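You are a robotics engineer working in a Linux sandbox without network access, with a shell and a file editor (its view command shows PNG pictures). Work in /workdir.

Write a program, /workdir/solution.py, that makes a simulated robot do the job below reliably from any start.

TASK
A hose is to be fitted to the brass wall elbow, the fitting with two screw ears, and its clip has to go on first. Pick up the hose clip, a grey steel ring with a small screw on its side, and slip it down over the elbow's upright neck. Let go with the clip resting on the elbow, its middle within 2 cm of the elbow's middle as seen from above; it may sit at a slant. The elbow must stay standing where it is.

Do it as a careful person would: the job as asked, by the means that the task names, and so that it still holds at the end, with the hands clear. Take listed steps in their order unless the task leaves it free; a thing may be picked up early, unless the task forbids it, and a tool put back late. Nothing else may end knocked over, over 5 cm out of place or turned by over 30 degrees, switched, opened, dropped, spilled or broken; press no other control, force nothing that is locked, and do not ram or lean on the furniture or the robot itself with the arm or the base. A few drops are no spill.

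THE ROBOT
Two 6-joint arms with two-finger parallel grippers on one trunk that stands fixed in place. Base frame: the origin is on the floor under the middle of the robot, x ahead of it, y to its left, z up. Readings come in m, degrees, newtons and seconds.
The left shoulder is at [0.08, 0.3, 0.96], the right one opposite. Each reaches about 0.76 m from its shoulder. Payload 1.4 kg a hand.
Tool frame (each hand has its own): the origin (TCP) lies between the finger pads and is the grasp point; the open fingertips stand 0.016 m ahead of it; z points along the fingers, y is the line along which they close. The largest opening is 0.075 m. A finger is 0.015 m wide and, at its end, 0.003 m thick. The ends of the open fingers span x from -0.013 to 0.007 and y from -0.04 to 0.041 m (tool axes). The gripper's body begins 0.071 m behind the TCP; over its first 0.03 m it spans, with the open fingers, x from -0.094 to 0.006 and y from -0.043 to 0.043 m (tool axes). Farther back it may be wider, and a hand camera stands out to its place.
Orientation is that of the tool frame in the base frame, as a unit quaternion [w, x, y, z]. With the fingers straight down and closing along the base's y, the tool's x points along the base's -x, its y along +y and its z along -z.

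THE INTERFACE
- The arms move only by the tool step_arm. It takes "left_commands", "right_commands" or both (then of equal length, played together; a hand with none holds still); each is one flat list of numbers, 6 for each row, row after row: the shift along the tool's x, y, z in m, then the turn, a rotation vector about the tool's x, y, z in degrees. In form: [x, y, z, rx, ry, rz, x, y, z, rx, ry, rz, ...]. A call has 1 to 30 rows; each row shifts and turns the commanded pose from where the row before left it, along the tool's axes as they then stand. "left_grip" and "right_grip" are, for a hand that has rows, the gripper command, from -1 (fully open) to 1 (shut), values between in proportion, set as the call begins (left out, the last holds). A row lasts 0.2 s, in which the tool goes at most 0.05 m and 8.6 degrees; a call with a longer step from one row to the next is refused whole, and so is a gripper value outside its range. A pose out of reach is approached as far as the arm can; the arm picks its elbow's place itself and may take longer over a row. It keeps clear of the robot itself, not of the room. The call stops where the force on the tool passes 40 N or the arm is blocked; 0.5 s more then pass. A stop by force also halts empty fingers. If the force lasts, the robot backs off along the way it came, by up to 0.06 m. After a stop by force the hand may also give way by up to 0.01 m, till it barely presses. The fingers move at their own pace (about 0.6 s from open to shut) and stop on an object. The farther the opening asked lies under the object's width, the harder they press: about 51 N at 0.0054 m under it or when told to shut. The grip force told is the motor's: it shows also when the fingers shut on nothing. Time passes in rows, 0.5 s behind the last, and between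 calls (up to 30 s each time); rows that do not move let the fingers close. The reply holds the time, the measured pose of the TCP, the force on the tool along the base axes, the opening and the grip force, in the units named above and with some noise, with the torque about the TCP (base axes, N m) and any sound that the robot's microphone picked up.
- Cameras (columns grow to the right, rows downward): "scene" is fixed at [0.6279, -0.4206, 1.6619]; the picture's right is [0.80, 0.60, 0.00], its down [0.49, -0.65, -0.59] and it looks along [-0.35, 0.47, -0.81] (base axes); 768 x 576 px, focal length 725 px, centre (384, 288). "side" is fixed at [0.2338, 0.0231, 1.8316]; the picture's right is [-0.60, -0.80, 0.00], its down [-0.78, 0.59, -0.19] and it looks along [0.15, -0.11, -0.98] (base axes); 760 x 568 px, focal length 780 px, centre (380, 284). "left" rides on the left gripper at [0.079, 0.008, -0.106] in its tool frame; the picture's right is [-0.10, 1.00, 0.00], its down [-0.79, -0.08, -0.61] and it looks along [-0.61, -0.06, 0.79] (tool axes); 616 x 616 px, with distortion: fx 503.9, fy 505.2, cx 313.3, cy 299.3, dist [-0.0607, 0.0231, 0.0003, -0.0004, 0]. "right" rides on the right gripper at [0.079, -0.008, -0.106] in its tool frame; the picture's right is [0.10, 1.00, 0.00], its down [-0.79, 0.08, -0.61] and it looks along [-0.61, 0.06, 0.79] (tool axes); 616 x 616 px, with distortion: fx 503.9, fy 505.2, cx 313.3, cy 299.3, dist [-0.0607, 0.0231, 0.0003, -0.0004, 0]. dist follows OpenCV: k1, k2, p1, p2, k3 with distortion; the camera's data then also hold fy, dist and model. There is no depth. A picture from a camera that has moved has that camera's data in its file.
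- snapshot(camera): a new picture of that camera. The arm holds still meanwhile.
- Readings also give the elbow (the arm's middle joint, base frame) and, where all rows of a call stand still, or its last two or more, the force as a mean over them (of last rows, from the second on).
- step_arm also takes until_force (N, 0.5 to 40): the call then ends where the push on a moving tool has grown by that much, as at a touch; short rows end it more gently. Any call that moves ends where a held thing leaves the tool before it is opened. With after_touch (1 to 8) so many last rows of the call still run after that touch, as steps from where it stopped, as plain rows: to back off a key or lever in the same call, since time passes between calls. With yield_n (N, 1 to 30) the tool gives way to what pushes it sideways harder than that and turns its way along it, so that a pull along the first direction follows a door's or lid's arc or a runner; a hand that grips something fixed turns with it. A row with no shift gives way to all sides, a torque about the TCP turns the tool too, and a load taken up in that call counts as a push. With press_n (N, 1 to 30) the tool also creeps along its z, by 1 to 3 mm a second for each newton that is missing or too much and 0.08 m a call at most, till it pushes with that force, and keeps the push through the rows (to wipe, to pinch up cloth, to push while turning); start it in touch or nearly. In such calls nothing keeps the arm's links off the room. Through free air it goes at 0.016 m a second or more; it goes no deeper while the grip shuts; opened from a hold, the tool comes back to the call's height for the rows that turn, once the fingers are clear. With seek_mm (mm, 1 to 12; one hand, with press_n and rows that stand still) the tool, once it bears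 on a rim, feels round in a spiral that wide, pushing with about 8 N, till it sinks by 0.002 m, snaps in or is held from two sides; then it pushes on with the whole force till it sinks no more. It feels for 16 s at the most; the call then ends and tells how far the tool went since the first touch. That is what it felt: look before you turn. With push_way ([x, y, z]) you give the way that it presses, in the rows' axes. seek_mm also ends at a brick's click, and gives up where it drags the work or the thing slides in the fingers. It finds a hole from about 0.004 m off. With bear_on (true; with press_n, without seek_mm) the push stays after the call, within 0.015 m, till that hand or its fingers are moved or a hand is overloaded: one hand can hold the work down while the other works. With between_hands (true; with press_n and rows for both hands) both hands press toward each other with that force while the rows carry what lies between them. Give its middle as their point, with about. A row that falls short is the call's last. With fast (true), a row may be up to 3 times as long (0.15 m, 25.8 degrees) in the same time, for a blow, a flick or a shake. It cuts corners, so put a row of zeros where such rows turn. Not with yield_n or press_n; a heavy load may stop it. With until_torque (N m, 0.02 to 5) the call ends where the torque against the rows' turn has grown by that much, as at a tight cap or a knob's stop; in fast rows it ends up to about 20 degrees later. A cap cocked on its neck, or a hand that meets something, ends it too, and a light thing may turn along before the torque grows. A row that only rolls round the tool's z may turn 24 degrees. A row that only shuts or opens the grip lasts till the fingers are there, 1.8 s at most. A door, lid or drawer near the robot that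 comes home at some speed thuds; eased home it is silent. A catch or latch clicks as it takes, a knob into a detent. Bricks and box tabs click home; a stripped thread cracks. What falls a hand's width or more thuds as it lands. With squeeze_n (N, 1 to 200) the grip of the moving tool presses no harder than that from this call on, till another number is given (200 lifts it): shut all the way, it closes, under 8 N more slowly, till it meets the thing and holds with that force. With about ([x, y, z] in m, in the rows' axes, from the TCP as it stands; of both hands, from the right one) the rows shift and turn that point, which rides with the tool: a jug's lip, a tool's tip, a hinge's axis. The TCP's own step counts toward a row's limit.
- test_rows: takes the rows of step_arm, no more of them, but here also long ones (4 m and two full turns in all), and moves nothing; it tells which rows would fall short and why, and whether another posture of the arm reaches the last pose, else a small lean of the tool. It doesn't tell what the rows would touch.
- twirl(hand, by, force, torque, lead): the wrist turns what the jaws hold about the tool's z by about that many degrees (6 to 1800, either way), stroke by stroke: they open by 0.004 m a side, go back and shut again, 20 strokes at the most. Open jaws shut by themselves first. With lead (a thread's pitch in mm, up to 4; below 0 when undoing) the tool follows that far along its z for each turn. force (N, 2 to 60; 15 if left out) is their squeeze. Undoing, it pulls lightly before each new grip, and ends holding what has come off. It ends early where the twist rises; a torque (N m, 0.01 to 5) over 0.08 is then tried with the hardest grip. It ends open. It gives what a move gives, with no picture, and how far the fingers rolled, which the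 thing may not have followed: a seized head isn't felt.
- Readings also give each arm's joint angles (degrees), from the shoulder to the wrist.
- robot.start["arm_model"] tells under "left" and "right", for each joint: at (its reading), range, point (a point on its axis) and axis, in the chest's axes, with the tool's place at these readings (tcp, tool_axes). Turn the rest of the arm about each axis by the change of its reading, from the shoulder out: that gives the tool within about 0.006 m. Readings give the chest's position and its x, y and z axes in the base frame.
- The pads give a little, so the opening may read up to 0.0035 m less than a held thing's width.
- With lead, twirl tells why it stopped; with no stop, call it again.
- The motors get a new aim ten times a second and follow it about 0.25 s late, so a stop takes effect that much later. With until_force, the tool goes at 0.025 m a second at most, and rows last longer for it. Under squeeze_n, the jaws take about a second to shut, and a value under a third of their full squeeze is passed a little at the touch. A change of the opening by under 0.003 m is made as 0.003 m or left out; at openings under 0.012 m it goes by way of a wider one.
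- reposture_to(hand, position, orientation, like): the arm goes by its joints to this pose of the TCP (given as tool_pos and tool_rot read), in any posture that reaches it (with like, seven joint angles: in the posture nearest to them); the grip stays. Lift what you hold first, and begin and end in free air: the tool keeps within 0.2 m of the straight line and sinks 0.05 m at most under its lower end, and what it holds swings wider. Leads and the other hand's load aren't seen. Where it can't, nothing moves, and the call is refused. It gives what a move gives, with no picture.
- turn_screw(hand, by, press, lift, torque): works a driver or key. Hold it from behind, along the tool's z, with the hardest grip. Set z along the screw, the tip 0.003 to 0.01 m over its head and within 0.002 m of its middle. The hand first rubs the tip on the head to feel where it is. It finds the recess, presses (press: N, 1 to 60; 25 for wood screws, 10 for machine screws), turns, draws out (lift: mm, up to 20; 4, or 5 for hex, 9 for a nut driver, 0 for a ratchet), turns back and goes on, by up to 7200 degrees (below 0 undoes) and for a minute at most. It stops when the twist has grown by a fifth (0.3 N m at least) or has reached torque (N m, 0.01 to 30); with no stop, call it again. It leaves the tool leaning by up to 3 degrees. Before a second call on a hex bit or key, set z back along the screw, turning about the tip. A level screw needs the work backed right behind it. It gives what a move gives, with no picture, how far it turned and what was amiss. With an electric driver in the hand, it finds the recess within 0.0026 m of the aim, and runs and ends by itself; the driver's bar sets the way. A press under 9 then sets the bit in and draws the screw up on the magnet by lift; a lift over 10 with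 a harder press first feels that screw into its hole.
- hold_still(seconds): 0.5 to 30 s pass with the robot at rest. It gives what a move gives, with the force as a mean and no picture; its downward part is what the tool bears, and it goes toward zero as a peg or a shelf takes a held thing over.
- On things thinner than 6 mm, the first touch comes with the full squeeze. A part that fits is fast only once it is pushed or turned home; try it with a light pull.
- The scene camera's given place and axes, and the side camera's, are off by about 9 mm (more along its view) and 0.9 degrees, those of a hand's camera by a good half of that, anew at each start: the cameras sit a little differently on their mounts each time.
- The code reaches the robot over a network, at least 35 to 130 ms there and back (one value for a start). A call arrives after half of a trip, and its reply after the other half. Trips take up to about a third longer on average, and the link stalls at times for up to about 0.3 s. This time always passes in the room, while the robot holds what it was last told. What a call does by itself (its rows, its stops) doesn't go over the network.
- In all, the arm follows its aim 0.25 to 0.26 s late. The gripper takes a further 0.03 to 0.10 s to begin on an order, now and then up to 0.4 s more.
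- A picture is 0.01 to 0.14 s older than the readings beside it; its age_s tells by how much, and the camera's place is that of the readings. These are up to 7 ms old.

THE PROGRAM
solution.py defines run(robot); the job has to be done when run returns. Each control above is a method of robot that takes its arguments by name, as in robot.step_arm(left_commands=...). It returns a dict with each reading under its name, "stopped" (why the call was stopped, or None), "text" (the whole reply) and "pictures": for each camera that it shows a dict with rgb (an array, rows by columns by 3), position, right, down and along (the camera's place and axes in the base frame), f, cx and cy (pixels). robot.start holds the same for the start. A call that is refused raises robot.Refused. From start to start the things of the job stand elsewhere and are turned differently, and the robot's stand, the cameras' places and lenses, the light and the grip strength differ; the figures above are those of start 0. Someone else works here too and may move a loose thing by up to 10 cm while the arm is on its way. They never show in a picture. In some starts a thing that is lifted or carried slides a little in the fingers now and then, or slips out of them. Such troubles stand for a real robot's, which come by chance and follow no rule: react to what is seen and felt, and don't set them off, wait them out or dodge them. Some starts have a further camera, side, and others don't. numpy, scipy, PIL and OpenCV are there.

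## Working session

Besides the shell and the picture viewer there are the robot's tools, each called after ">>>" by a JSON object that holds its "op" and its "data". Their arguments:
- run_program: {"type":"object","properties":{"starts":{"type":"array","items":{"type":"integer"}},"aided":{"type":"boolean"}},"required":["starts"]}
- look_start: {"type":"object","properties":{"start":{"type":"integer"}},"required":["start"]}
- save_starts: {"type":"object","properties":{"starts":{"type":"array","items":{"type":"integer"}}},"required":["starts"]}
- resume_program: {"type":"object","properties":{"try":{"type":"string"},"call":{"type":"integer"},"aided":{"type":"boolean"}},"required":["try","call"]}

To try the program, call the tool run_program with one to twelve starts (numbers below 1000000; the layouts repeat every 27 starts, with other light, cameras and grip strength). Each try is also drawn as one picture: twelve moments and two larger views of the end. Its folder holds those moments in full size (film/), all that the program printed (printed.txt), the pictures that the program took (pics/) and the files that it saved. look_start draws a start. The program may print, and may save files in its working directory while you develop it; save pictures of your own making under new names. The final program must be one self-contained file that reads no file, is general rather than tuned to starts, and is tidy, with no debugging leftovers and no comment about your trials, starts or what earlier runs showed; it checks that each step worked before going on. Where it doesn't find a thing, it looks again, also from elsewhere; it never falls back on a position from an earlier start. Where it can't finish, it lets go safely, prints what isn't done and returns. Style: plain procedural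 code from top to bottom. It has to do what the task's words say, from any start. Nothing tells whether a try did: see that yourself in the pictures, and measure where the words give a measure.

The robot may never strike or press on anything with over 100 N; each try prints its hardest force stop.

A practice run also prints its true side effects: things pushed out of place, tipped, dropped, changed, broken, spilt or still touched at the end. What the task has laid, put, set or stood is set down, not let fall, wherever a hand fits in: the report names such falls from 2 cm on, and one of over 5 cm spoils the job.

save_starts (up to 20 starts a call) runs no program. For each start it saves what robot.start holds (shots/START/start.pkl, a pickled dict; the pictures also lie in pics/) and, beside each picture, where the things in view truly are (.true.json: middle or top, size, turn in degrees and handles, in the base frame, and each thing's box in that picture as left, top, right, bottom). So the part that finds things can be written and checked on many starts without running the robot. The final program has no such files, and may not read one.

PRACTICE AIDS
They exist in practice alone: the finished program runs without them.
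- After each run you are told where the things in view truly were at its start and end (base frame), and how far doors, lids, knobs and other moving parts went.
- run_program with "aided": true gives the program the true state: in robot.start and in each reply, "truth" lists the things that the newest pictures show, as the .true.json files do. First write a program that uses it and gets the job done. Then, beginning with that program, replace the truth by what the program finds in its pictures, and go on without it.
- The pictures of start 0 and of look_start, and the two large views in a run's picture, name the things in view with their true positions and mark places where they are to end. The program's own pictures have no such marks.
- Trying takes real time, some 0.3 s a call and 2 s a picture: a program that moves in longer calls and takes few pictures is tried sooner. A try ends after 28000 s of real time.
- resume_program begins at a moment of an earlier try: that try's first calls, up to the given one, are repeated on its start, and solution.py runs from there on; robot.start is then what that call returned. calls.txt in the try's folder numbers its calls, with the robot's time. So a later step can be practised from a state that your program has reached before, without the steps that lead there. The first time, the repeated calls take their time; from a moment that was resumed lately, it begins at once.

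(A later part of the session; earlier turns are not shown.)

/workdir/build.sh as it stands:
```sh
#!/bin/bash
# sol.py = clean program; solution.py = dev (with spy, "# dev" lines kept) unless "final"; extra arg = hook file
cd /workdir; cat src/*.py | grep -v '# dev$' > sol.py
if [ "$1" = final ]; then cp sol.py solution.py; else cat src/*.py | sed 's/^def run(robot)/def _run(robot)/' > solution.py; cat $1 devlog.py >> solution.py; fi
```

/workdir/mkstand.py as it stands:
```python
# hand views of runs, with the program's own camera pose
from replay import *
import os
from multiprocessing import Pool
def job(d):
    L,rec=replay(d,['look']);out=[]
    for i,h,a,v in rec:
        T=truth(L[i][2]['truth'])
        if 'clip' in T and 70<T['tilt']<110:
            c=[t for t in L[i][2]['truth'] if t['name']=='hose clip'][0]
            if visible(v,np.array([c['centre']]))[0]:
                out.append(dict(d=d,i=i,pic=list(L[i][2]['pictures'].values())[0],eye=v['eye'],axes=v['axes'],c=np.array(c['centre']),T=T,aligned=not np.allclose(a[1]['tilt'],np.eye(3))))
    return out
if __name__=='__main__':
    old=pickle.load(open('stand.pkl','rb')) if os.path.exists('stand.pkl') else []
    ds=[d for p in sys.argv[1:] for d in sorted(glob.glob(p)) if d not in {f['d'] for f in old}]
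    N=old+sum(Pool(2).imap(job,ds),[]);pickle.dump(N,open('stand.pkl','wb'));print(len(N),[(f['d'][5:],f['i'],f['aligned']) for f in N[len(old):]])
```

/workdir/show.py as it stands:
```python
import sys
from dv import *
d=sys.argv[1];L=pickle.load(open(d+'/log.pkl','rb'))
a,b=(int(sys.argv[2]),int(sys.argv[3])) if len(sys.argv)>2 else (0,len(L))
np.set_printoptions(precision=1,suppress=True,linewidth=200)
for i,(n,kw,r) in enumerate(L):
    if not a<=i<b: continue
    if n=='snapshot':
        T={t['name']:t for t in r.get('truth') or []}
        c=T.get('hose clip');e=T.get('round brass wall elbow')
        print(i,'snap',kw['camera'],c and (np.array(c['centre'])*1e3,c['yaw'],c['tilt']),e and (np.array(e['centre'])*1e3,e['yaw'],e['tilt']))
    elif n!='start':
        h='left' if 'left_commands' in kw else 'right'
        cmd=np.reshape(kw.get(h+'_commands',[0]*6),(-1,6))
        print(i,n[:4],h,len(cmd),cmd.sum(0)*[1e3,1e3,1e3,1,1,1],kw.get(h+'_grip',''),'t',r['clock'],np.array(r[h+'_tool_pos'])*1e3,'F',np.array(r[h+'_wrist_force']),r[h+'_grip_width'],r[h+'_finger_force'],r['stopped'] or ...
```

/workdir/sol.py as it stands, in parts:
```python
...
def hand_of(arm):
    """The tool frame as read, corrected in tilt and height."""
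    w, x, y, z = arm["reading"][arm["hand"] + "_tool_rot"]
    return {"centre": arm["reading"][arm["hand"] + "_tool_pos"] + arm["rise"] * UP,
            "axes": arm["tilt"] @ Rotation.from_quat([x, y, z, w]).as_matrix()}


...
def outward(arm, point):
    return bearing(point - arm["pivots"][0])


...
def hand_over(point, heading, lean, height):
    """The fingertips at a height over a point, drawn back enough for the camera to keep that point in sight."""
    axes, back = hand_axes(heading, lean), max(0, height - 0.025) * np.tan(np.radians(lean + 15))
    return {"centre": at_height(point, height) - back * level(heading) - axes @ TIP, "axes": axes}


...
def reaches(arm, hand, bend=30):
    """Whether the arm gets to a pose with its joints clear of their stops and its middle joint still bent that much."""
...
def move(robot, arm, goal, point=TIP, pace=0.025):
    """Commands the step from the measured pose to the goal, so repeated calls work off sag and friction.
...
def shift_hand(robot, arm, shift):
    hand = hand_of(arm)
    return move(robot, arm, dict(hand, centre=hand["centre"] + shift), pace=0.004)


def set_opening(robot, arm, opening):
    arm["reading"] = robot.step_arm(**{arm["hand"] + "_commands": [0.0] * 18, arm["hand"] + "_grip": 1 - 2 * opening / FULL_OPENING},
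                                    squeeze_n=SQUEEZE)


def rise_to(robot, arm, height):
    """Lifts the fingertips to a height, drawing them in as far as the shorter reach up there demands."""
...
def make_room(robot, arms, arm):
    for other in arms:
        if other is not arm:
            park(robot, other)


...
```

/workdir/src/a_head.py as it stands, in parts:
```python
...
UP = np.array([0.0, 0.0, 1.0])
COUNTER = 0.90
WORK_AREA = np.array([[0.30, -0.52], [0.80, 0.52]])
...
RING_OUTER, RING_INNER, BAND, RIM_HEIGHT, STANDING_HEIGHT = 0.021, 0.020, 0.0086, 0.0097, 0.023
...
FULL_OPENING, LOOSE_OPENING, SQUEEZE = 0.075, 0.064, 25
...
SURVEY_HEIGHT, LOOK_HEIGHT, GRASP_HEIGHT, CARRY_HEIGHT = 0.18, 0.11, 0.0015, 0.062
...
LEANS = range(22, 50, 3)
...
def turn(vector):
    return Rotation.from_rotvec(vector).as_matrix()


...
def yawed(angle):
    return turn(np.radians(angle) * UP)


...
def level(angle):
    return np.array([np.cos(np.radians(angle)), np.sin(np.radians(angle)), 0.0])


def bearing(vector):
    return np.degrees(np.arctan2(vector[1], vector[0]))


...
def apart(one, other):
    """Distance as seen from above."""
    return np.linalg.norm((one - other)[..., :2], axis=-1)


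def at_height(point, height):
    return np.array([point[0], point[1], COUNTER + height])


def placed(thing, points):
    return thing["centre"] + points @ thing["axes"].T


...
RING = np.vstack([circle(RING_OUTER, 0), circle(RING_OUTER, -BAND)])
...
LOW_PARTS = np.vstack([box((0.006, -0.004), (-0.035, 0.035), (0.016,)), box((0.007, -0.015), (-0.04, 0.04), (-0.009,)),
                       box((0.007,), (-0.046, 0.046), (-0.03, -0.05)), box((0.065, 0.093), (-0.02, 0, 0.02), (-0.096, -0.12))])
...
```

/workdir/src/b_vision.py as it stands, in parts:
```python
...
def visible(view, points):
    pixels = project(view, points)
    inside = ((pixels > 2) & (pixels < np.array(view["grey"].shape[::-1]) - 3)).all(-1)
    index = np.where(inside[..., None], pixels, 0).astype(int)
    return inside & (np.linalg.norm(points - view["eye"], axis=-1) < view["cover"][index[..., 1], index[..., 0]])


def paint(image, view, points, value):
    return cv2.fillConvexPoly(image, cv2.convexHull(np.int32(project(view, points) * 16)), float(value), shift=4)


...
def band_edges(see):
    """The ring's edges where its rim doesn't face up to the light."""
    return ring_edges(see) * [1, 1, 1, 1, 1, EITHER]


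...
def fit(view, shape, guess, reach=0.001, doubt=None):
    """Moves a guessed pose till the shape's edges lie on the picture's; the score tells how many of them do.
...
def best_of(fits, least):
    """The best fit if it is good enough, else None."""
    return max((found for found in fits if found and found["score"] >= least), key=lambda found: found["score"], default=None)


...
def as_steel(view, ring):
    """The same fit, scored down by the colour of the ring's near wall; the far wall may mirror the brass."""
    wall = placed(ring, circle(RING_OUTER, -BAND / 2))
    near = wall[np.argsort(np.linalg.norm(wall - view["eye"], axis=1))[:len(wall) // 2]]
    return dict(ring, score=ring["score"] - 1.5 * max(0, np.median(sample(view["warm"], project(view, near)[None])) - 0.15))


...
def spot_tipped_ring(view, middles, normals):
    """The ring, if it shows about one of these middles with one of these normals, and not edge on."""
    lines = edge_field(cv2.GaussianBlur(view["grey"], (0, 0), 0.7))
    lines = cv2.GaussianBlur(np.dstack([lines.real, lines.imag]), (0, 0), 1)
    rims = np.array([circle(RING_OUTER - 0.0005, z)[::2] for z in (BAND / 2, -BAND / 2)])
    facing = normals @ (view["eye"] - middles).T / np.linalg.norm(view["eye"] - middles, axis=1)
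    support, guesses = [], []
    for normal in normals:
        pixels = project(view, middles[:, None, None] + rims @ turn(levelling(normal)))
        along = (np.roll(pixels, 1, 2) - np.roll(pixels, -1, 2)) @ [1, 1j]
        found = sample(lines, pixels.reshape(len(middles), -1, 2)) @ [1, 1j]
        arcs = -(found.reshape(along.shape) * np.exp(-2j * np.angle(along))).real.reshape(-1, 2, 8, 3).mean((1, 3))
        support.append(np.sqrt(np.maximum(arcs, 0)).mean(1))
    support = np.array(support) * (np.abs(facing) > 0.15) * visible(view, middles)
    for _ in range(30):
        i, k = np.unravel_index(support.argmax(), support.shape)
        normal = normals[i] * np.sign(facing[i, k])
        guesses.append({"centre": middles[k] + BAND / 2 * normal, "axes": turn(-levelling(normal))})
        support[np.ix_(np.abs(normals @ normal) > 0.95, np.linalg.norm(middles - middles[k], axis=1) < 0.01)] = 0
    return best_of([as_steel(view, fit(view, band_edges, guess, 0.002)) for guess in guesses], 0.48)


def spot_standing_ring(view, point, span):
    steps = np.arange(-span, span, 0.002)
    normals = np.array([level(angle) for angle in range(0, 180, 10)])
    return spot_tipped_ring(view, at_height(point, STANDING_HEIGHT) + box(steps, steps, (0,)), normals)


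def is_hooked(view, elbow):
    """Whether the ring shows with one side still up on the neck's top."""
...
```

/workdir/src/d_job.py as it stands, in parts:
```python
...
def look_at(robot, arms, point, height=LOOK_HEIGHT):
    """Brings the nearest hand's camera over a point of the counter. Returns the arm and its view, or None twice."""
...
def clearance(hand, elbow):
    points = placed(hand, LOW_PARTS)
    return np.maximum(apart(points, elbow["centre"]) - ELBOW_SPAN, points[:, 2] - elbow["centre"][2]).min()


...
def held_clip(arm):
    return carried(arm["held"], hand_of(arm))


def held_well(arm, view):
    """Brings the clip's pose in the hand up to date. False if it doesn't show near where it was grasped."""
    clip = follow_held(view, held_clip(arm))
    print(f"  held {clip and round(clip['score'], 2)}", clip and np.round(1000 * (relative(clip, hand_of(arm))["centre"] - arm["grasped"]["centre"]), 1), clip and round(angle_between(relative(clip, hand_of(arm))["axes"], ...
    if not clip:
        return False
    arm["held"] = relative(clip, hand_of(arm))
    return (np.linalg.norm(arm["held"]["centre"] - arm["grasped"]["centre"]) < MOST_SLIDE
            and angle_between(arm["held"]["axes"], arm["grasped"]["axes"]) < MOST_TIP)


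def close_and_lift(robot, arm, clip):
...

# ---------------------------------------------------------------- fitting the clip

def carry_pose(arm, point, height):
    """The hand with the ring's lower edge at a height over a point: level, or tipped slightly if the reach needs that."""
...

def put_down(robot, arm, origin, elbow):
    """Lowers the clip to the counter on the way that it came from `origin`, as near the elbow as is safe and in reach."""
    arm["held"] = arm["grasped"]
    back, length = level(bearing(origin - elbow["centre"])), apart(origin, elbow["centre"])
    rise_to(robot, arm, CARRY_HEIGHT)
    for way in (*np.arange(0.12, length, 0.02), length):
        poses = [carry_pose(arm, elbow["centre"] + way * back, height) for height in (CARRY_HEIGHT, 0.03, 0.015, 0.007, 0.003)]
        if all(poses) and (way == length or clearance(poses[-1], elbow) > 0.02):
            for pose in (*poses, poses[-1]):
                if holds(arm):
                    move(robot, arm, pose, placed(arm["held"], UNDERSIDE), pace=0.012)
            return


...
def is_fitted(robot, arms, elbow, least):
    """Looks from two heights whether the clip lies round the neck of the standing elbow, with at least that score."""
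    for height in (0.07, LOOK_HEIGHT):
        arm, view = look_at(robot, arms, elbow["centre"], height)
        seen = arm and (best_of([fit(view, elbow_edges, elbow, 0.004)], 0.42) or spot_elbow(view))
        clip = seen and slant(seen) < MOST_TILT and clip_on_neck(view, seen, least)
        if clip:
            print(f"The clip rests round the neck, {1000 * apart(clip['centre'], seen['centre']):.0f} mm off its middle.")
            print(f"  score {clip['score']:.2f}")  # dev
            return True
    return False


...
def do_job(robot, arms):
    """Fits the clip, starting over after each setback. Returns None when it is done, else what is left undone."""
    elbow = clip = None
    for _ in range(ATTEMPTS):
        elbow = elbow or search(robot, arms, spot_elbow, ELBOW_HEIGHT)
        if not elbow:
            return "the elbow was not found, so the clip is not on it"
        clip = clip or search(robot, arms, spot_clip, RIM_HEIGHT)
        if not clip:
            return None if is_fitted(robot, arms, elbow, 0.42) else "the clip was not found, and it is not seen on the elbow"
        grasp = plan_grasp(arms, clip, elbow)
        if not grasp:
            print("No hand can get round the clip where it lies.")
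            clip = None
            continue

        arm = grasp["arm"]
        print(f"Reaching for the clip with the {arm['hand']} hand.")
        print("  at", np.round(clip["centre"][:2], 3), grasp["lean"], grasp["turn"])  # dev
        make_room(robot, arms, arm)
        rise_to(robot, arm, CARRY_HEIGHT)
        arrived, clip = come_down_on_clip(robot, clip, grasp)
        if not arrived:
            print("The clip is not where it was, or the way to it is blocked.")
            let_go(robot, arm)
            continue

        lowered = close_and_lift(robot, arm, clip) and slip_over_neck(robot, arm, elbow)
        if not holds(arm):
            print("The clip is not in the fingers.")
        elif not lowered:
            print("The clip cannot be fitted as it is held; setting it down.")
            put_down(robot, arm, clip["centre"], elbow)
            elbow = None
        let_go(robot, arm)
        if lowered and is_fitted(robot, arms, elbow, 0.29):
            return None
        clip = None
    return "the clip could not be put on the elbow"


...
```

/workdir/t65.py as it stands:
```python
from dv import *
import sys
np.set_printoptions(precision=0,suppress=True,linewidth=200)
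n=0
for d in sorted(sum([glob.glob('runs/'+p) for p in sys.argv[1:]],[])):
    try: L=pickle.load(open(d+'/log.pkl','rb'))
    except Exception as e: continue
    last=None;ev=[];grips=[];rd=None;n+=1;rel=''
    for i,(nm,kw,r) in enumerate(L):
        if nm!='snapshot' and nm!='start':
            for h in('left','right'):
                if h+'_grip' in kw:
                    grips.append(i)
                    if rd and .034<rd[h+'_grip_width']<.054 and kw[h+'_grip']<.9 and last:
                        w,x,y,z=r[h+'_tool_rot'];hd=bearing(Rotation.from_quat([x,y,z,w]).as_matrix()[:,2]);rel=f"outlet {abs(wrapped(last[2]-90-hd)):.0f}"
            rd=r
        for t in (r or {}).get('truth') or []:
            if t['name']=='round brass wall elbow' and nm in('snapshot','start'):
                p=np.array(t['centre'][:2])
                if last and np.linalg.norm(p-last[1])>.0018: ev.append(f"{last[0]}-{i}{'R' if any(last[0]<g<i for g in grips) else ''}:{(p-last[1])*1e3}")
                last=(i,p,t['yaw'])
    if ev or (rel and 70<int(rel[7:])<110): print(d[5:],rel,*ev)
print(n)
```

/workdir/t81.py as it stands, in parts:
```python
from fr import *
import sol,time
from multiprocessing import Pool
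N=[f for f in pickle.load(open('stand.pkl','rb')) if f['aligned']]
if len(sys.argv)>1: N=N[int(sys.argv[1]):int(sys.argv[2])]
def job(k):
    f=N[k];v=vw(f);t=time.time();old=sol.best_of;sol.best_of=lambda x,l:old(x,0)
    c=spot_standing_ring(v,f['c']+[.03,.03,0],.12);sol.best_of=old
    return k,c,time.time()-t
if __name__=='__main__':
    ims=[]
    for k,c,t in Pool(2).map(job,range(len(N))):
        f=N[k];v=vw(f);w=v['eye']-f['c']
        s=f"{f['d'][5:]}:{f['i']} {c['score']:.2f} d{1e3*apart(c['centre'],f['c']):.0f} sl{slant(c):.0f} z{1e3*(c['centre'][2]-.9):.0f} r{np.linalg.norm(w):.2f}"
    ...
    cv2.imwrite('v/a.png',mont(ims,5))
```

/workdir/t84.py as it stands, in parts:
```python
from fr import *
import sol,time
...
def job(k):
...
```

```bash
cd /workdir; python - <<'E'
def sub(f,a,b):
    s=open(f).read();assert s.count(a)==1,(f,a,s.count(a));open(f,'w').write(s.replace(a,b))
sub('src/b_vision.py','''    return ring
    return bool(ring) and (placed(ring, RING)[:, 2] - elbow["centre"][2]).max() > 0.006''','''    return bool(ring) and placed(ring, RING)[:, 2].max() > elbow["centre"][2] + 0.01''')
sub('src/b_vision.py','''    facing = normals @ (view["eye"] - middles).T / np.linalg.norm(view["eye"] - middles, axis=1)
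''','')
sub('src/b_vision.py','''        support.append(np.sqrt(np.maximum(arcs, 0)).mean(1))
    support = np.array(support) * (np.abs(facing) > 0.15) * visible(view, middles)
    for _ in range(30):
        i, k = np.unravel_index(support.argmax(), support.shape)
        normal = normals[i] * np.sign(facing[i, k])
''','''        support.append(np.sqrt(np.maximum(arcs, 0)).mean(1) * (np.abs(facing(view, middles, normal)) > 0.15))
    support = np.array(support) * visible(view, middles)
    for _ in range(60):
        i, k = np.unravel_index(support.argmax(), support.shape)
        normal = normals[i] * np.sign(facing(view, middles[k], normals[i]))
''')
sub('src/b_vision.py','''axis=1) < 0.01)] = 0
    return best_of([as_steel(view, fit(view, band_edges, guess, 0.002)) for guess in guesses], 0.48)
''','''axis=1) < 0.007)] = 0
    rings = [as_steel(view, fit(view, band_edges, guess, 0.002)) for guess in guesses]
    return best_of([ring for ring in rings if facing(view, ring["centre"], ring["axes"][:, 2]) > 0.12], 0.48)
''')
sub('src/b_vision.py','''def paint(''','''def facing(view, points, normal):
    """The cosine between a normal and the way from these points to the camera."""
    return (view["eye"] - points) @ normal / np.linalg.norm(view["eye"] - points, axis=-1)


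def paint(''')
E
./build.sh;  OMP_NUM_THREADS=1 python t81.py
```

```text
023_start225:57 0.75 d13 sl88 z20 r0.40 2.6
023_start225:63 0.38 d31 sl86 z33 r0.33 2.9
017_start54:51 0.60 d8 sl90 z21 r0.18 3.4
017_start54:53 0.60 d7 sl90 z21 r0.23 3.2
017_start54:66 0.60 d6 sl89 z14 r0.38 2.8
017_start54:69 0.78 d6 sl90 z19 r0.36 3.5
017_start54:77 0.74 d6 sl90 z23 r0.20 3.5
017_start54:79 0.79 d6 sl90 z22 r0.24 3.2
017_start56:51 0.58 d3 sl89 z18 r0.25 3.2
017_start56:53 0.61 d3 sl89 z18 r0.29 2.8
017_start56:69 0.63 d3 sl89 z9 r0.45 2.6
017_start56:71 0.42 d56 sl87 z-9 r0.48 2.4
017_start56:73 0.58 d4 sl88 z13 r0.40 2.8
017_start56:75 0.63 d4 sl89 z18 r0.36 2.8
017_start56:77 0.50 d6 sl89 z17 r0.25 3.2
017_start56:79 0.50 d16 sl91 z29 r0.29 2.9
```

```bash
cd /workdir && python - <<'E'
def sub(f,a,b):
    s=open(f).read();assert s.count(a)==1,(f,a,s.count(a));open(f,'w').write(s.replace(a,b))
sub('src/d_job.py','''# ---------------------------------------------------------------- fitting the clip
''','''# ---------------------------------------------------------------- a clip that has landed on its edge

def search_standing(robot, arm, origin, elbow):
    """Looks from several sides for the ring on its edge, along the way that it was carried from `origin`."""
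    for share, aside in product((0.15, 0.7), (0, 0.07, -0.07)):
        point = origin + share * (elbow["centre"] - origin)
        _, view = look_at(robot, [arm], point + aside * level(outward(arm, point) + 90), 0.13)
        ring = view and spot_standing_ring(view, point, 0.13)
        if ring:
            return ring
    return None


def plan_push(arm, ring, elbow):
    """Hand poses for a push across a standing ring's top: clear of the elbow, and best toward the counter's middle."""
    middle, normal = placed(ring, -BAND / 2 * UP), level(bearing(ring["axes"][:, 2]))
    inward = normal * np.copysign(1, normal[0] * (WORK_AREA[:, 0].mean() - middle[0]))
    for way, lean in product((inward, -inward), LEANS):
        start, end = middle - 0.035 * way, middle + 0.018 * way
        low = [hand_over(point, outward(arm, middle), lean, 0.025) for point in (start, end)]
        poses = [dict(low[0], centre=low[0]["centre"] + 0.04 * UP), *low]
        if (apart(np.array([start, middle, end]), elbow["centre"]).min() > 0.045
                and all(reaches(arm, pose) and clearance(pose, elbow) > 0 for pose in poses)):
            return poses
    return None


def lay_flat(robot, arm, origin, elbow):
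    """Tips the clip over if it stands on its edge. Returns whether there was such a clip to push."""
    ring = search_standing(robot, arm, origin, elbow)
    poses = ring and plan_push(arm, ring, elbow)
    print("  standing", ring and (np.round(ring["centre"], 3), round(ring["score"], 2), round(bearing(ring["axes"][:, 2]))), bool(poses))  # dev
    if poses:
        print("The clip stands on its edge; tipping it over.")
        set_opening(robot, arm, 0.02)
        for pose, pace in zip(poses, (0.025, 0.012, 0.005)):
            if not move(robot, arm, pose, pace=pace):
                break
        rise_to(robot, arm, CARRY_HEIGHT)
        set_opening(robot, arm, FULL_OPENING)
    return bool(poses)


# ---------------------------------------------------------------- fitting the clip
''')
sub('src/d_job.py','''        if clip:
            print(f"The clip rests''','''        if seen and is_hooked(view, seen):
            print("The clip hangs on the top of the neck.")
            break
        if clip:
            print(f"The clip rests''')
sub('src/d_job.py','''    elbow = clip = None
''','''    elbow = clip = arm = origin = None
''')
sub('src/d_job.py','''        if not clip:
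            return None if is_fitted(robot, arms, elbow, 0.42) else "the clip was not found, and it is not seen on the elbow"
''','''        if not clip:
            if origin is not None:
                make_room(robot, arms, arm)
                if lay_flat(robot, arm, origin, elbow):
                    continue
            return None if is_fitted(robot, arms, elbow, 0.42) else "the clip neither lies on the counter nor sits round the neck"
''')
sub('src/d_job.py','''        arm = grasp["arm"]
        print(f"Reaching''','''        arm, origin = grasp["arm"], clip["centre"]
        print(f"Reaching''')
sub('src/d_job.py','''        lowered = close_and_lift''','''        origin = clip["centre"]
        lowered = close_and_lift''')
sub('src/d_job.py','put_down(robot, arm, clip["centre"], elbow)','put_down(robot, arm, origin, elbow)')
E
cat > hook_toss.py <<'E'

_slip = slip_over_neck
_lay = lay_flat
_state = {"drops": 0, "stood": 0}
ATTEMPTS = 40
def lay_flat(*a):
    _state["stood"] += 1
    return _lay(*a)
def slip_over_neck(robot, arm, elbow):
    """dev: drops the clip tilted till it has landed on its edge."""
    if _state["stood"] >= 1 or _state["drops"] >= 8:
        return _slip(robot, arm, elbow)
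    _state["drops"] += 1
    rng = np.random.default_rng(int(robot.start["pictures"]["scene"]["rgb"].sum()) + _state["drops"])
    place = held_clip(arm)["centre"].copy()
    place[0] = 0.55
    if apart(place, elbow["centre"]) < 0.12:
        place = elbow["centre"] + 0.12 * level(bearing(place - elbow["centre"]))
    base = carry_pose(arm, place, 0.05)
    for _ in range(50):
        if not base: break
        roll = rng.choice([-1, 1]) * rng.uniform(66, 80)
        spin = turn(np.radians(roll) * level(outward(arm, place)))
        axes = yawed(rng.uniform(-50, 50)) @ spin @ base["axes"]
        goal = {"centre": at_height(place, 0.052) - axes @ arm["held"]["centre"], "axes": axes}
        if reaches(arm, goal, bend=24) and placed(goal, LOW_PARTS)[:, 2].min() > COUNTER + 0.008:
            move(robot, arm, dict(goal, centre=goal["centre"] + 0.02 * UP)); move(robot, arm, goal)
            break
    set_opening(robot, arm, 0.06)
    shift_hand(robot, arm, -0.03 * level(bearing(hand_of(arm)["axes"][:, 2])) + 0.01 * UP)
    rise_to(robot, arm, 0.09); set_opening(robot, arm, 0)
    print("  TOSS", _state["drops"])
    return False
E
./build.sh hook_toss.py
```

```text
(no output)
```

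>>> {"op": "run_program", "data": {"starts": [231,232,233,234], "aided": true}}

```text
start 231: the program ran to its end; ended at 291 s after 166 calls; force stops 0; side effects: none; picture: runs/025_start231/film.png
truly, at the start (base frame, m): hose clip middle [0.573, -0.066, 0.906], turned -130.0 degrees; round brass wall elbow middle [0.498, 0.077, 0.917], turned 46.0 degrees; right door of the left cupboard middle [0.429, 0.201, 0.505], turned to 0.0 degrees (shut 0.0, open 108.0); left door of the right cupboard middle [0.429, -0.201, 0.505], turned to 0.0 degrees (shut 0.0, open 108.0); tee bin middle [0.735, 0.425, 0.926], turned -90.0 degrees; short copper tube middle [0.516, -0.695, 0.912], turned -92.0 degrees; copper coupling middle [0.725, -0.144, 0.909], turned -90.0 degrees
truly, at the end (base frame, m): hose clip middle [0.499, 0.084, 0.917], turned 164.0 degrees; round brass wall elbow middle [0.499, 0.078, 0.917], turned 45.0 degrees; short copper tube middle [0.516, -0.695, 0.912], turned -92.0 degrees
truly, parts that move: right door of the left cupboard turns from 0 (shut) to 108 (open) degrees: 0 at the start, 0 to 0 on the way, 0 at the end; left door of the right cupboard turns from 0 (shut) to 108 (open) degrees: 0 at the start, 0 to 0 on the way, 0 at the end; tare key slides from 0 (shut) to 2 (open) mm: -0 at the start, -0 to -0 on the way, -0 at the end; sample key slides from 0 (shut) to 2 (open) mm: -0 at the start, -0 to -0 on the way, -0 at the end; scale power key slides from 0 (shut) to 2 (open) mm: -0 at the start, -0 to -0 on the way, -0 at the end
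was, or the way to it is block | [13] Reaching for the clip with the right hand. | [17] The clip is not where it was, or the way to it is block | [18] Reaching for the clip with the right hand. | [43] The clip is not in the fingers. | [48] Reaching for the clip with the right hand. | [77] The clip is not in the fingers. | [106] The clip stands on its edge; tipping it over. | [117] Reaching for the clip with the right hand. | [165] The clip rests round the neck, 1 mm off its middle. | [166] Done.

start 232: the program ran to its end; ended at 466 s after 290 calls; force stops 0; side effects: none; picture: runs/025_start232/film.png
truly, at the start (base frame, m): hose clip middle [0.567, -0.044, 0.906], turned 75.0 degrees; round brass wall elbow middle [0.623, 0.172, 0.917], turned 69.0 degrees; right door of the left cupboard middle [0.429, 0.251, 0.505], turned to 0.0 degrees (shut 0.0, open 108.0); short copper tube middle [0.516, -0.645, 0.912], turned -92.0 degrees; tube tray middle [0.53, -0.66, 0.911], turned -90.0 degrees; left door of the right cupboard middle [0.429, -0.151, 0.505], turned to 0.0 degrees (shut 0.0, open 108.0); long copper tube middle [0.544, -0.666, 0.912], turned -89.0 degrees; scale power key middle [0.735, -0.38, 0.947], slid to -0.0 (shut 0.0, open 0.002); long copper tube middle [0.572, -0.66, 0.912], turned -90.0 degrees
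truly, at the end (base frame, m): hose clip middle [0.621, 0.177, 0.917], turned 176.0 degrees; round brass wall elbow middle [0.624, 0.172, 0.917], turned 69.0 degrees; short copper tube middle [0.516, -0.645, 0.912], turned -92.0 degrees; short copper tube middle [0.488, -0.68, 0.912], turned -88.0 degrees; tube tray middle [0.53, -0.66, 0.911], turned -90.0 degrees; long copper tube middle [0.544, -0.666, 0.912], turned -89.0 degrees; long copper tube middle [0.572, -0.66, 0.912], turned -90.0 degrees
truly, parts that move: right door of the left cupboard turns from 0 (shut) to 108 (open) degrees: 0 at the start, 0 to 0 on the way, 0 at the end; left door of the right cupboard turns from 0 (shut) to 108 (open) degrees: 0 at the start, 0 to 0 on the way, 0 at the end; scale power key slides from 0 (shut) to 2 (open) mm: -0 at the start, -0 to -0 on the way, -0 at the end; tare key slides from 0 (shut) to 2 (open) mm: -0 at the start, -0 to -0 on the way, -0 at the end; sample key slides from 0 (shut) to 2 (open) mm: -0 at the start, -0 to -0 on the way, -0 at the end
e left hand. | [114] The clip is not in the fingers. | [119] Reaching for the clip with the left hand. | [140] The clip is not in the fingers. | [148] Reaching for the clip with the left hand. | [175] The clip is not in the fingers. | [180] Reaching for the clip with the left hand. | [207] The clip is not in the fingers. | [237] The clip stands on its edge; tipping it over. | [247] Reaching for the clip with the left hand. | [289] The clip rests round the neck, 1 mm off its middle. | [290] Done.

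start 233: the program ran to its end; ended at 987 s after 522 calls; force stops 16, the hardest at 40 N; side effects: none; picture: runs/025_start233/film.png
truly, at the start (base frame, m): hose clip middle [0.564, -0.268, 0.906], turned 36.0 degrees; round brass wall elbow middle [0.46, -0.245, 0.917], turned -130.0 degrees; left door of the right cupboard middle [0.429, -0.201, 0.505], turned to 0.0 degrees (shut 0.0, open 108.0); right door of the left cupboard middle [0.429, 0.201, 0.505], turned to 0.0 degrees (shut 0.0, open 108.0); copper coupling middle [0.725, -0.144, 0.909], turned -90.0 degrees; copper coupling middle [0.701, -0.088, 0.909], turned -67.0 degrees; short copper tube middle [0.516, -0.695, 0.912], turned -92.0 degrees
truly, at the end (base frame, m): hose clip middle [0.639, -0.334, 0.905], turned 112.0 degrees; round brass wall elbow middle [0.459, -0.245, 0.917], turned -130.0 degrees
truly, parts that move: left door of the right cupboard turns from 0 (shut) to 108 (open) degrees: 0 at the start, 0 to 0 on the way, 0 at the end; right door of the left cupboard turns from 0 (shut) to 108 (open) degrees: 0 at the start, 0 to 0 on the way, 0 at the end; scale power key slides from 0 (shut) to 2 (open) mm: -0 at the start, -0 to -0 on the way, -0 at the end; tare key slides from 0 (shut) to 2 (open) mm: -0 at the start, -0 to -0 on the way, -0 at the end; sample key slides from 0 (shut) to 2 (open) mm: -0 at the start, -0 to -0 on the way, -0 at the end
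ing for the clip with the right hand. | [506] The clip is not where it was, or the way to it is bloc | [506] Reaching for the clip with the right hand. | [508] The clip is not where it was, or the way to it is bloc | [508] Reaching for the clip with the right hand. | [517] The clip is not where it was, or the way to it is bloc | [519] Reaching for the clip with the right hand. | [521] The clip is not where it was, or the way to it is bloc | [522] Not done: the clip could not be put on the elbow.

start 234: the program ran to its end; ended at 499 s after 301 calls; force stops 0; side effects: none; picture: runs/025_start234/film.png
truly, at the start (base frame, m): hose clip middle [0.57, -0.022, 0.906], turned 130.0 degrees; round brass wall elbow middle [0.442, 0.07, 0.917], turned 167.0 degrees; left door of the right cupboard middle [0.429, -0.201, 0.505], turned to 0.0 degrees (shut 0.0, open 108.0); right door of the left cupboard middle [0.429, 0.201, 0.505], turned to 0.0 degrees (shut 0.0, open 108.0); copper coupling middle [0.725, -0.144, 0.909], turned -90.0 degrees; copper coupling middle [0.701, -0.088, 0.909], turned -67.0 degrees; short copper tube middle [0.516, -0.695, 0.912], turned -92.0 degrees
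truly, at the end (base frame, m): hose clip middle [0.431, 0.071, 0.918], turned 90.0 degrees; round brass wall elbow middle [0.428, 0.073, 0.917], turned 160.0 degrees; short copper tube middle [0.516, -0.695, 0.912], turned -92.0 degrees
truly, parts that move: left door of the right cupboard turns from 0 (shut) to 108 (open) degrees: 0 at the start, 0 to 0 on the way, 0 at the end; right door of the left cupboard turns from 0 (shut) to 108 (open) degrees: 0 at the start, 0 to 0 on the way, 0 at the end
he fingers. | [129] Reaching for the clip with the right hand. | [154] The clip is not in the fingers. | [159] Reaching for the clip with the right hand. | [182] The clip is not in the fingers. | [187] Reaching for the clip with the right hand. | [212] The clip is not in the fingers. | [217] Reaching for the clip with the right hand. | [241] The clip is not in the fingers. | [246] Reaching for the clip with the right hand. | [299] The clip rests round the neck, 1 mm off its middle. | [301] Done.
```

```bash
cd /workdir; python t65.py '025*'; tail -45 runs/025_start234/trace.txt | cut -c1-100; grep -v "fingertips" runs/025_start233/trace.txt | sed -n 1,40p | cut -c1-100
```

```text
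025_start231 outlet 87
025_start234 outlet 23 29-39R:[-14.   4.]
4
[219]   fingertips 81.3 mm over the counter, 3.1 mm off the way, score 0.54
[221]   fingertips 31.0 mm over the counter, 11.5 mm off the way, score 0.61
[224]   fingertips 26.2 mm over the counter, 2.9 mm off the way, score 0.66
[226]   fingertips 14.9 mm over the counter, 2.0 mm off the way, score 0.67
[228]   fingertips 4.7 mm over the counter, 0.8 mm off the way, score 0.67
[230]   fingertips 2.5 mm over the counter, 0.8 mm off the way, score 0.66
[241]   TOSS 8
[241] The clip is not in the fingers.
[246] Reaching for the clip with the right hand.
[246]   at [ 0.585 -0.072] 31 42
[248]   fingertips 72.5 mm over the counter, 8.4 mm off the way, score 0.57
[250]   fingertips 42.0 mm over the counter, 5.6 mm off the way, score 0.68
[253]   fingertips 28.6 mm over the counter, 6.7 mm off the way, score 0.72
[255]   fingertips 24.1 mm over the counter, 0.9 mm off the way, score 0.76
[257]   fingertips 6.5 mm over the counter, 2.0 mm off the way, score 0.75
[259]   fingertips 6.6 mm over the counter, 1.4 mm off the way, score 0.71
[261]   fingertips 4.1 mm over the counter, 1.0 mm off the way, score 0.71
[263]   fingertips 1.7 mm over the counter, 0.8 mm off the way, score 0.70
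[268]   held 0.54 [-0.1 -0.   0.1] 0
[270]   held 0.45 [-0.2  0.   0.1] 0
[272]   held 0.44 [-0.2 -0.   0.2] 0
[272]   gap 23.6 off 2.9 1.2 slant 0.1 pushed 0.0 score 0.59
[274]   held 0.43 [-0.2  0.   0.2] 0
[274]   gap 15.2 off 1.1 -0.6 slant 0.3 pushed 0.0 score 0.54
[276]   held 0.43 [-0.2 -0.   0.3] 0
[276]   gap 10.3 off -1.2 -0.5 slant 0.4 pushed 0.0 score 0.51
[278]   held 0.46 [-0.2 -0.   0.3] 0
[278]   gap 5.1 off 0.0 -0.8 slant 0.1 pushed 0.0 score 0.55
[280]   held 0.48 [-0.2 -0.   0.4] 0
[280]   gap -0.4 off 1.4 -0.8 slant 0.6 pushed 0.0 score 0.54
[282]   held 0.46 [-0.2 -0.   0.4] 0
[282]   gap 4.6 off -0.1 -0.8 slant 0.2 pushed 0.0 score 0.56
[284]   held 0.47 [-0.3 -0.   0.4] 0
[284]   gap -0.3 off -1.0 -0.6 slant 0.0 pushed 0.0 score 0.52
[286]   held 0.47 [-0.3 -0.   0.5] 0
[286]   gap -1.3 off 1.5 -0.7 slant 0.8 pushed 0.0 score 0.54
[288]   held 0.43 [-0.3  0.   0.5] 0
[288]   gap -3.0 off -1.6 -0.5 slant 0.2 pushed 2.3 score 0.53
[290]   held 0.45 [-0.2 -0.   0.4] 0
[290]   gap -9.2 off 1.4 0.7 slant 0.3 pushed 0.0 score 0.45
[292]   held 0.41 [-0.2 -0.   0.4] 0
[292]   gap -12.5 off -1.3 0.8 slant 0.3 pushed 0.0 score 0.48
[299] The clip rests round the neck, 1 mm off its middle.
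[299]   score 0.47
[301] Done.
[10] Reaching for the clip with the right hand.
[10]   at [ 0.56  -0.262] 22 42
[34]   TOSS 1
[34] The clip is not in the fingers.
[39] Reaching for the clip with the right hand.
[39]   at [ 0.65  -0.225] 31 90
[46] The clip is not where it was, or the way to it is blocked.
[48] Reaching for the clip with the right hand.
[48]   at [ 0.659 -0.222] 34 90
[50] The clip is not where it was, or the way to it is blocked.
[50] Reaching for the clip with the right hand.
[50]   at [ 0.634 -0.218] 31 162
[52] The clip is not where it was, or the way to it is blocked.
[56] Reaching for the clip with the right hand.
[56]   at [ 0.65  -0.225] 31 90
[63] The clip is not where it was, or the way to it is blocked.
[65] Reaching for the clip with the right hand.
[65]   at [ 0.664 -0.221] 34 90
[67] The clip is not where it was, or the way to it is blocked.
[73] Reaching for the clip with the right hand.
[73]   at [ 0.659 -0.225] 34 90
[75] The clip is not where it was, or the way to it is blocked.
[79] Reaching for the clip with the right hand.
[79]   at [ 0.647 -0.226] 31 90
[83] The clip is not where it was, or the way to it is blocked.
[84] Reaching for the clip with the right hand.
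[84]   at [ 0.608 -0.235] 22 162
[113]   TOSS 2
[113] The clip is not in the fingers.
[118] Reaching for the clip with the right hand.
[118]   at [ 0.608 -0.344] 22 -90
[145]   TOSS 3
[145] The clip is not in the fingers.
[150] Reaching for the clip with the right hand.
[150]   at [ 0.587 -0.316] 22 -28
[179]   TOSS 4
[179] The clip is not in the fingers.
[184] Reaching for the clip with the right hand.
[184]   at [ 0.614 -0.379] 22 -90
[191] The clip is not where it was, or the way to it is blocked.
```

View /workdir/runs/025_start233/film.png

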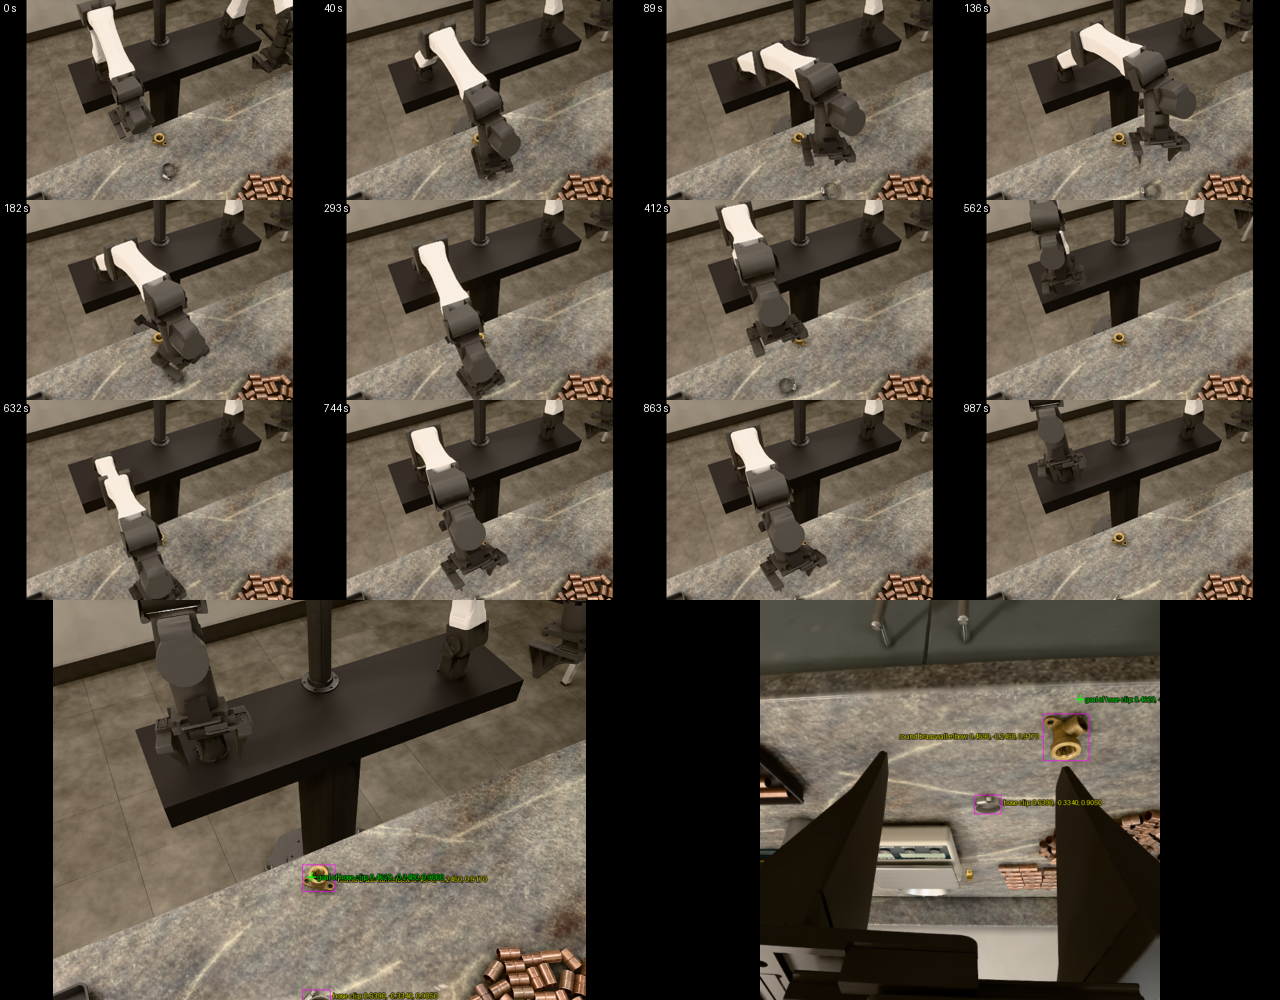

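```bash
cd /workdir && python show.py runs/025_start234 26 41 | cut -c1-190; sed -n 1,16p runs/025_start234/trace.txt; echo; awk -F'[][]' '$2>=36 && $2<=84' runs/025_start233/trace.txt | cut -c1-90; python show.py runs/025_start233 37 68 | cut -c1-200
```

```text
26 snap right (array([570., -22., 906.]), 130.0, 0) (array([442.,  70., 917.]), 167.0, 0)
27 step right 3 [0. 0. 0. 0. 0. 0.] 1.0 t 48.2 [561.2 -23.5 921.7] F [ 0.6  0.1 -0.9] 0.039 22.0 
28 hold right 1 [0. 0. 0. 0. 0. 0.]  t 49.7 [561.2 -23.5 921.8] F [0.3 0.8 0.7] 0.039 22.0 
29 snap right (array([571., -22., 906.]), 134.0, 1) (array([442.,  70., 917.]), 167.0, 0)
30 step right 7 [-26.5  -0.3 -59.   -0.   -0.1   0. ]  t 52.1 [550.  -29.3 985.4] F [-2.4 -1.6 -2.2] 0.039 21.9 
31 step right 17 [  8.2   9.9  -0.5  50.  -17.  -57.2]  t 56.2 [541.6 -26.4 988.4] F [2.  1.8 1.9] 0.039 21.7 
32 step right 3 [ 8.6 42.2  5.7 -1.8  1.  -1.7]  t 57.4 [537.6 -25.4 943.9] F [-1.1 -1.3  1.3] 0.039 21.8 
33 step right 3 [0. 0. 0. 0. 0. 0.] -0.6000000000000001 t 58.8 [537.5 -26.1 946.1] F [-0.5 -2.4  1.4] 0.0602 0.1 
34 step right 9 [ -2.5 -13.8 -33.8   0.4  -0.2   0.5]  t 61.2 [510.5 -22.5 952.9] F [ 4.3  3.2 -1.8] 0.0602 0.0 
35 step right 5 [-10.6 -47.5  -8.8   0.4  -0.2   0.6]  t 62.9 [508.5 -23.2 997.4] F [-0.1 -1.6 -3.9] 0.0602 0.0 
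36 step right 3 [0. 0. 0. 0. 0. 0.] 1.0 t 66.7 [509.  -22.9 999.8] F [ 0.4  1.1 -1.5] 0.0 39.0 
37 step right 3 [0. 0. 0. 0. 0. 0.] -0.7066666666666668 t 68.3 [509.  -22.8 999.9] F [ 0.8  0.1 -0.7] 0.0643 0.0 
38 step right 3 [0. 0. 0. 0. 0. 0.] -1.0 t 69.8 [ 509.   -22.8 1000. ] F [ 0.9  0.  -2.3] 0.0749 0.1 
39 snap side (array([584., -43., 906.]), 178.0, 0) (array([428.,  74., 917.]), 160.0, 0)
40 step right 17 [ 31.  -52.3 -15.  -52.2  17.5  55.8]  t 74.5 [ 508.9  -80.4 1040.7] F [-7.4 -3.7 -5.6] 0.0749 0.0 
[10] Reaching for the clip with the right hand.
[10]   at [ 0.561 -0.026] 31 -13
[13]   fingertips 85.1 mm over the counter, 5.4 mm off the way, score 0.62
[15]   fingertips 50.6 mm over the counter, 11.5 mm off the way, score 0.56
[17]   fingertips 35.6 mm over the counter, 1.3 mm off the way, score 0.68
[20]   fingertips 15.2 mm over the counter, 2.4 mm off the way, score 0.67
[22]   fingertips 11.7 mm over the counter, 0.6 mm off the way, score 0.66
[24]   fingertips 9.9 mm over the counter, 1.9 mm off the way, score 0.66
[26]   fingertips 1.7 mm over the counter, 0.9 mm off the way, score 0.65
[36]   TOSS 1
[36] The clip is not in the fingers.
[41] Reaching for the clip with the right hand.
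[41]   at [ 0.584 -0.054] 34 -28
[43]   fingertips 75.9 mm over the counter, 7.7 mm off the way, score 0.47
[45]   fingertips 41.3 mm over the counter, 15.1 mm off the way, score 0.48
[48]   fingertips 31.5 mm over the counter, 2.8 mm off the way, score 0.56

[39] Reaching for the clip with the right hand.
[39]   at [ 0.65  -0.225] 31 90
[41]   fingertips 77.6 mm over the counter, 7.8 mm off the way, score 0.49
[43]   fingertips 39.6 mm over the counter, 19.9 mm off the way, score 0.53
[46] The clip is not where it was, or the way to it is blocked.
[48] Reaching for the clip with the right hand.
[48]   at [ 0.659 -0.222] 34 90
[50] The clip is not where it was, or the way to it is blocked.
[50] Reaching for the clip with the right hand.
[50]   at [ 0.634 -0.218] 31 162
[52] The clip is not where it was, or the way to it is blocked.
[56] Reaching for the clip with the right hand.
[56]   at [ 0.65  -0.225] 31 90
[58]   fingertips 80.6 mm over the counter, 7.8 mm off the way, score 0.48
[60]   fingertips 24.0 mm over the counter, 41.5 mm off the way, score 0.50
[63] The clip is not where it was, or the way to it is blocked.
[65] Reaching for the clip with the right hand.
[65]   at [ 0.664 -0.221] 34 90
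[67] The clip is not where it was, or the way to it is blocked.
[73] Reaching for the clip with the right hand.
[73]   at [ 0.659 -0.225] 34 90
[75] The clip is not where it was, or the way to it is blocked.
[79] Reaching for the clip with the right hand.
[79]   at [ 0.647 -0.226] 31 90
[81]   fingertips 81.9 mm over the counter, 9.5 mm off the way, score 0.47
[83] The clip is not where it was, or the way to it is blocked.
[84] Reaching for the clip with the right hand.
[84]   at [ 0.608 -0.235] 22 162
37 snap side (array([ 640., -239.,  906.]), -20.0, 0) (array([ 459., -245.,  917.]), -130.0, 0)
38 step right 19 [ -6.8  50.2  20.2  50.8  27.2 -64.9]  t 66.1 [ 570.2 -239.5 1057. ] F [-11.6  -1.8  -6.1] 0.075 0.0 
39 snap right (array([ 640., -239.,  906.]), -20.0, 0) (array([ 459., -245.,  917.]), -130.0, 0)
40 step right 7 [ 4.8 37.4 38.7 14.  -2.8 26.4]  t 71.9 [ 594.5 -205.6 1026. ] F [-6.  -2.4 -3.5] 0.075 0.1 
41 snap right (array([ 640., -239.,  906.]), -20.0, 0) (array([ 459., -245.,  917.]), -130.0, 0)
42 step right 3 [-3.7  3.9 33.7 -0.7 -0.2  2.2]  t 77.1 [ 622.8 -208.  1003.7] F [-3.8 -0.4 -2.5] 0.075 0.1 
43 snap right (array([ 640., -239.,  906.]), -20.0, 0) (array([ 459., -245.,  917.]), -130.0, 0)
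44 step right 3 [0. 0. 0. 0. 0. 0.] -0.7066666666666668 t 82.6 [ 622.1 -207.8 1001.3] F [3.1 1.9 2.2] 0.065 0.1 
45 step right 7 [-17.4  -2.6  25.9  -1.7  -1.5  -0.6]  t 85.0 [ 637.2 -223.   961.9] F [ 7.7  2.3 -0.7] 0.065 0.0 stopped in row 7 (right hand): the force on the tool passed its limit at 40 N (the rea
46 hold right 1 [0. 0. 0. 0. 0. 0.]  t 87.0 [ 640.  -222.4  965.7] F [14.1  3.2  3.1] 0.065 0.0 
47 step right 7 [-16.3 -16.4 -71.3   0.   -0.    0.1]  t 89.0 [ 603.5 -226.6 1036.5] F [ 0.8  0.3 -0.1] 0.065 0.1 
48 step right 3 [0. 0. 0. 0. 0. 0.] -1.0 t 90.3 [ 601.9 -228.  1035.7] F [7.6 1.5 2.4] 0.075 0.0 
49 step right 3 [  6.3  26.5 -16.7  -1.7  -6.1   1.4]  t 91.7 [ 595.4 -198.2 1042.2] F [10.3  3.3  5.7] 0.075 0.0 
50 snap right (array([ 640., -239.,  906.]), -20.0, 0) (array([ 459., -245.,  917.]), -130.0, 0)
51 step right 16 [ 35.5 -59.9  21.  -37.7   8.8 -58.8]  t 99.6 [ 591.4 -262.4 1016.2] F [-7.1 -0.4 -5. ] 0.075 0.0 
52 snap right (array([ 640., -239.,  906.]), -20.0, 0) (array([ 459., -245.,  917.]), -130.0, 0)
53 snap side (array([ 640., -239.,  906.]), -20.0, 0) (array([ 459., -245.,  917.]), -130.0, 0)
54 snap scene (array([ 640., -239.,  906.]), -20.0, 0) (array([ 459., -245.,  917.]), -130.0, 0)
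55 step right 9 [-12.   29.  -19.4  19.2   5.   34.7]  t 107.0 [ 577.  -239.3 1038.1] F [7.  0.7 3.8] 0.075 0.1 
56 snap right (array([ 640., -239.,  906.]), -20.0, 0) (array([ 459., -245.,  917.]), -130.0, 0)
57 step right 8 [-4.3 35.7 13.4 15.  -5.5 26.2]  t 112.5 [ 592.1 -204.7 1030.5] F [6.9 1.8 4.1] 0.075 0.0 
58 snap right (array([ 640., -239.,  906.]), -20.0, 0) (array([ 459., -245.,  917.]), -130.0, 0)
59 step right 3 [ 2.4  5.3 46.4  0.1  0.7 -0.5]  t 117.7 [ 621.8 -206.6  999.7] F [-15.2  -3.9  -5.6] 0.075 0.1 
60 snap right (array([ 640., -239.,  906.]), -20.0, 0) (array([ 459., -245.,  917.]), -130.0, 0)
61 step right 3 [0. 0. 0. 0. 0. 0.] -0.7066666666666668 t 123.5 [ 619.  -207.2  996.3] F [-8.  -2.7 -3. ] 0.065 0.1 
62 step right 9 [-31.6   0.9  28.9  -3.4  -4.1   2.2]  t 125.0 [ 628.5 -216.1  971.4] F [7.9 2.1 3.1] 0.065 0.1 stopped in row 6 (right hand): the force on the tool passed its limit at 40 N (the readi
63 hold right 1 [0. 0. 0. 0. 0. 0.]  t 127.1 [ 629.6 -215.4  970.3] F [9.4 3.1 1.5] 0.065 0.0 
64 step right 8 [-17.3 -20.1 -78.7   0.   -0.    0.1]  t 129.2 [ 588.  -221.9 1041. ] F [-1.8 -0.1 -2.7] 0.065 0.0 
65 step right 3 [0. 0. 0. 0. 0. 0.] -1.0 t 130.4 [ 588.  -221.8 1041.1] F [ 0.5 -0.4 -1.9] 0.075 0.0 
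66 step right 3 [-12.4  28.6  -8.3  -3.6  -8.6   2.7]  t 131.7 [ 599.1 -199.2 1059. ] F [11.7  2.2  5.7] 0.075 0.1 
67 snap right (array([ 640., -239.,  906.]), -20.0, 0) (array([ 459., -245.,  917.]), -130.0, 0)
```

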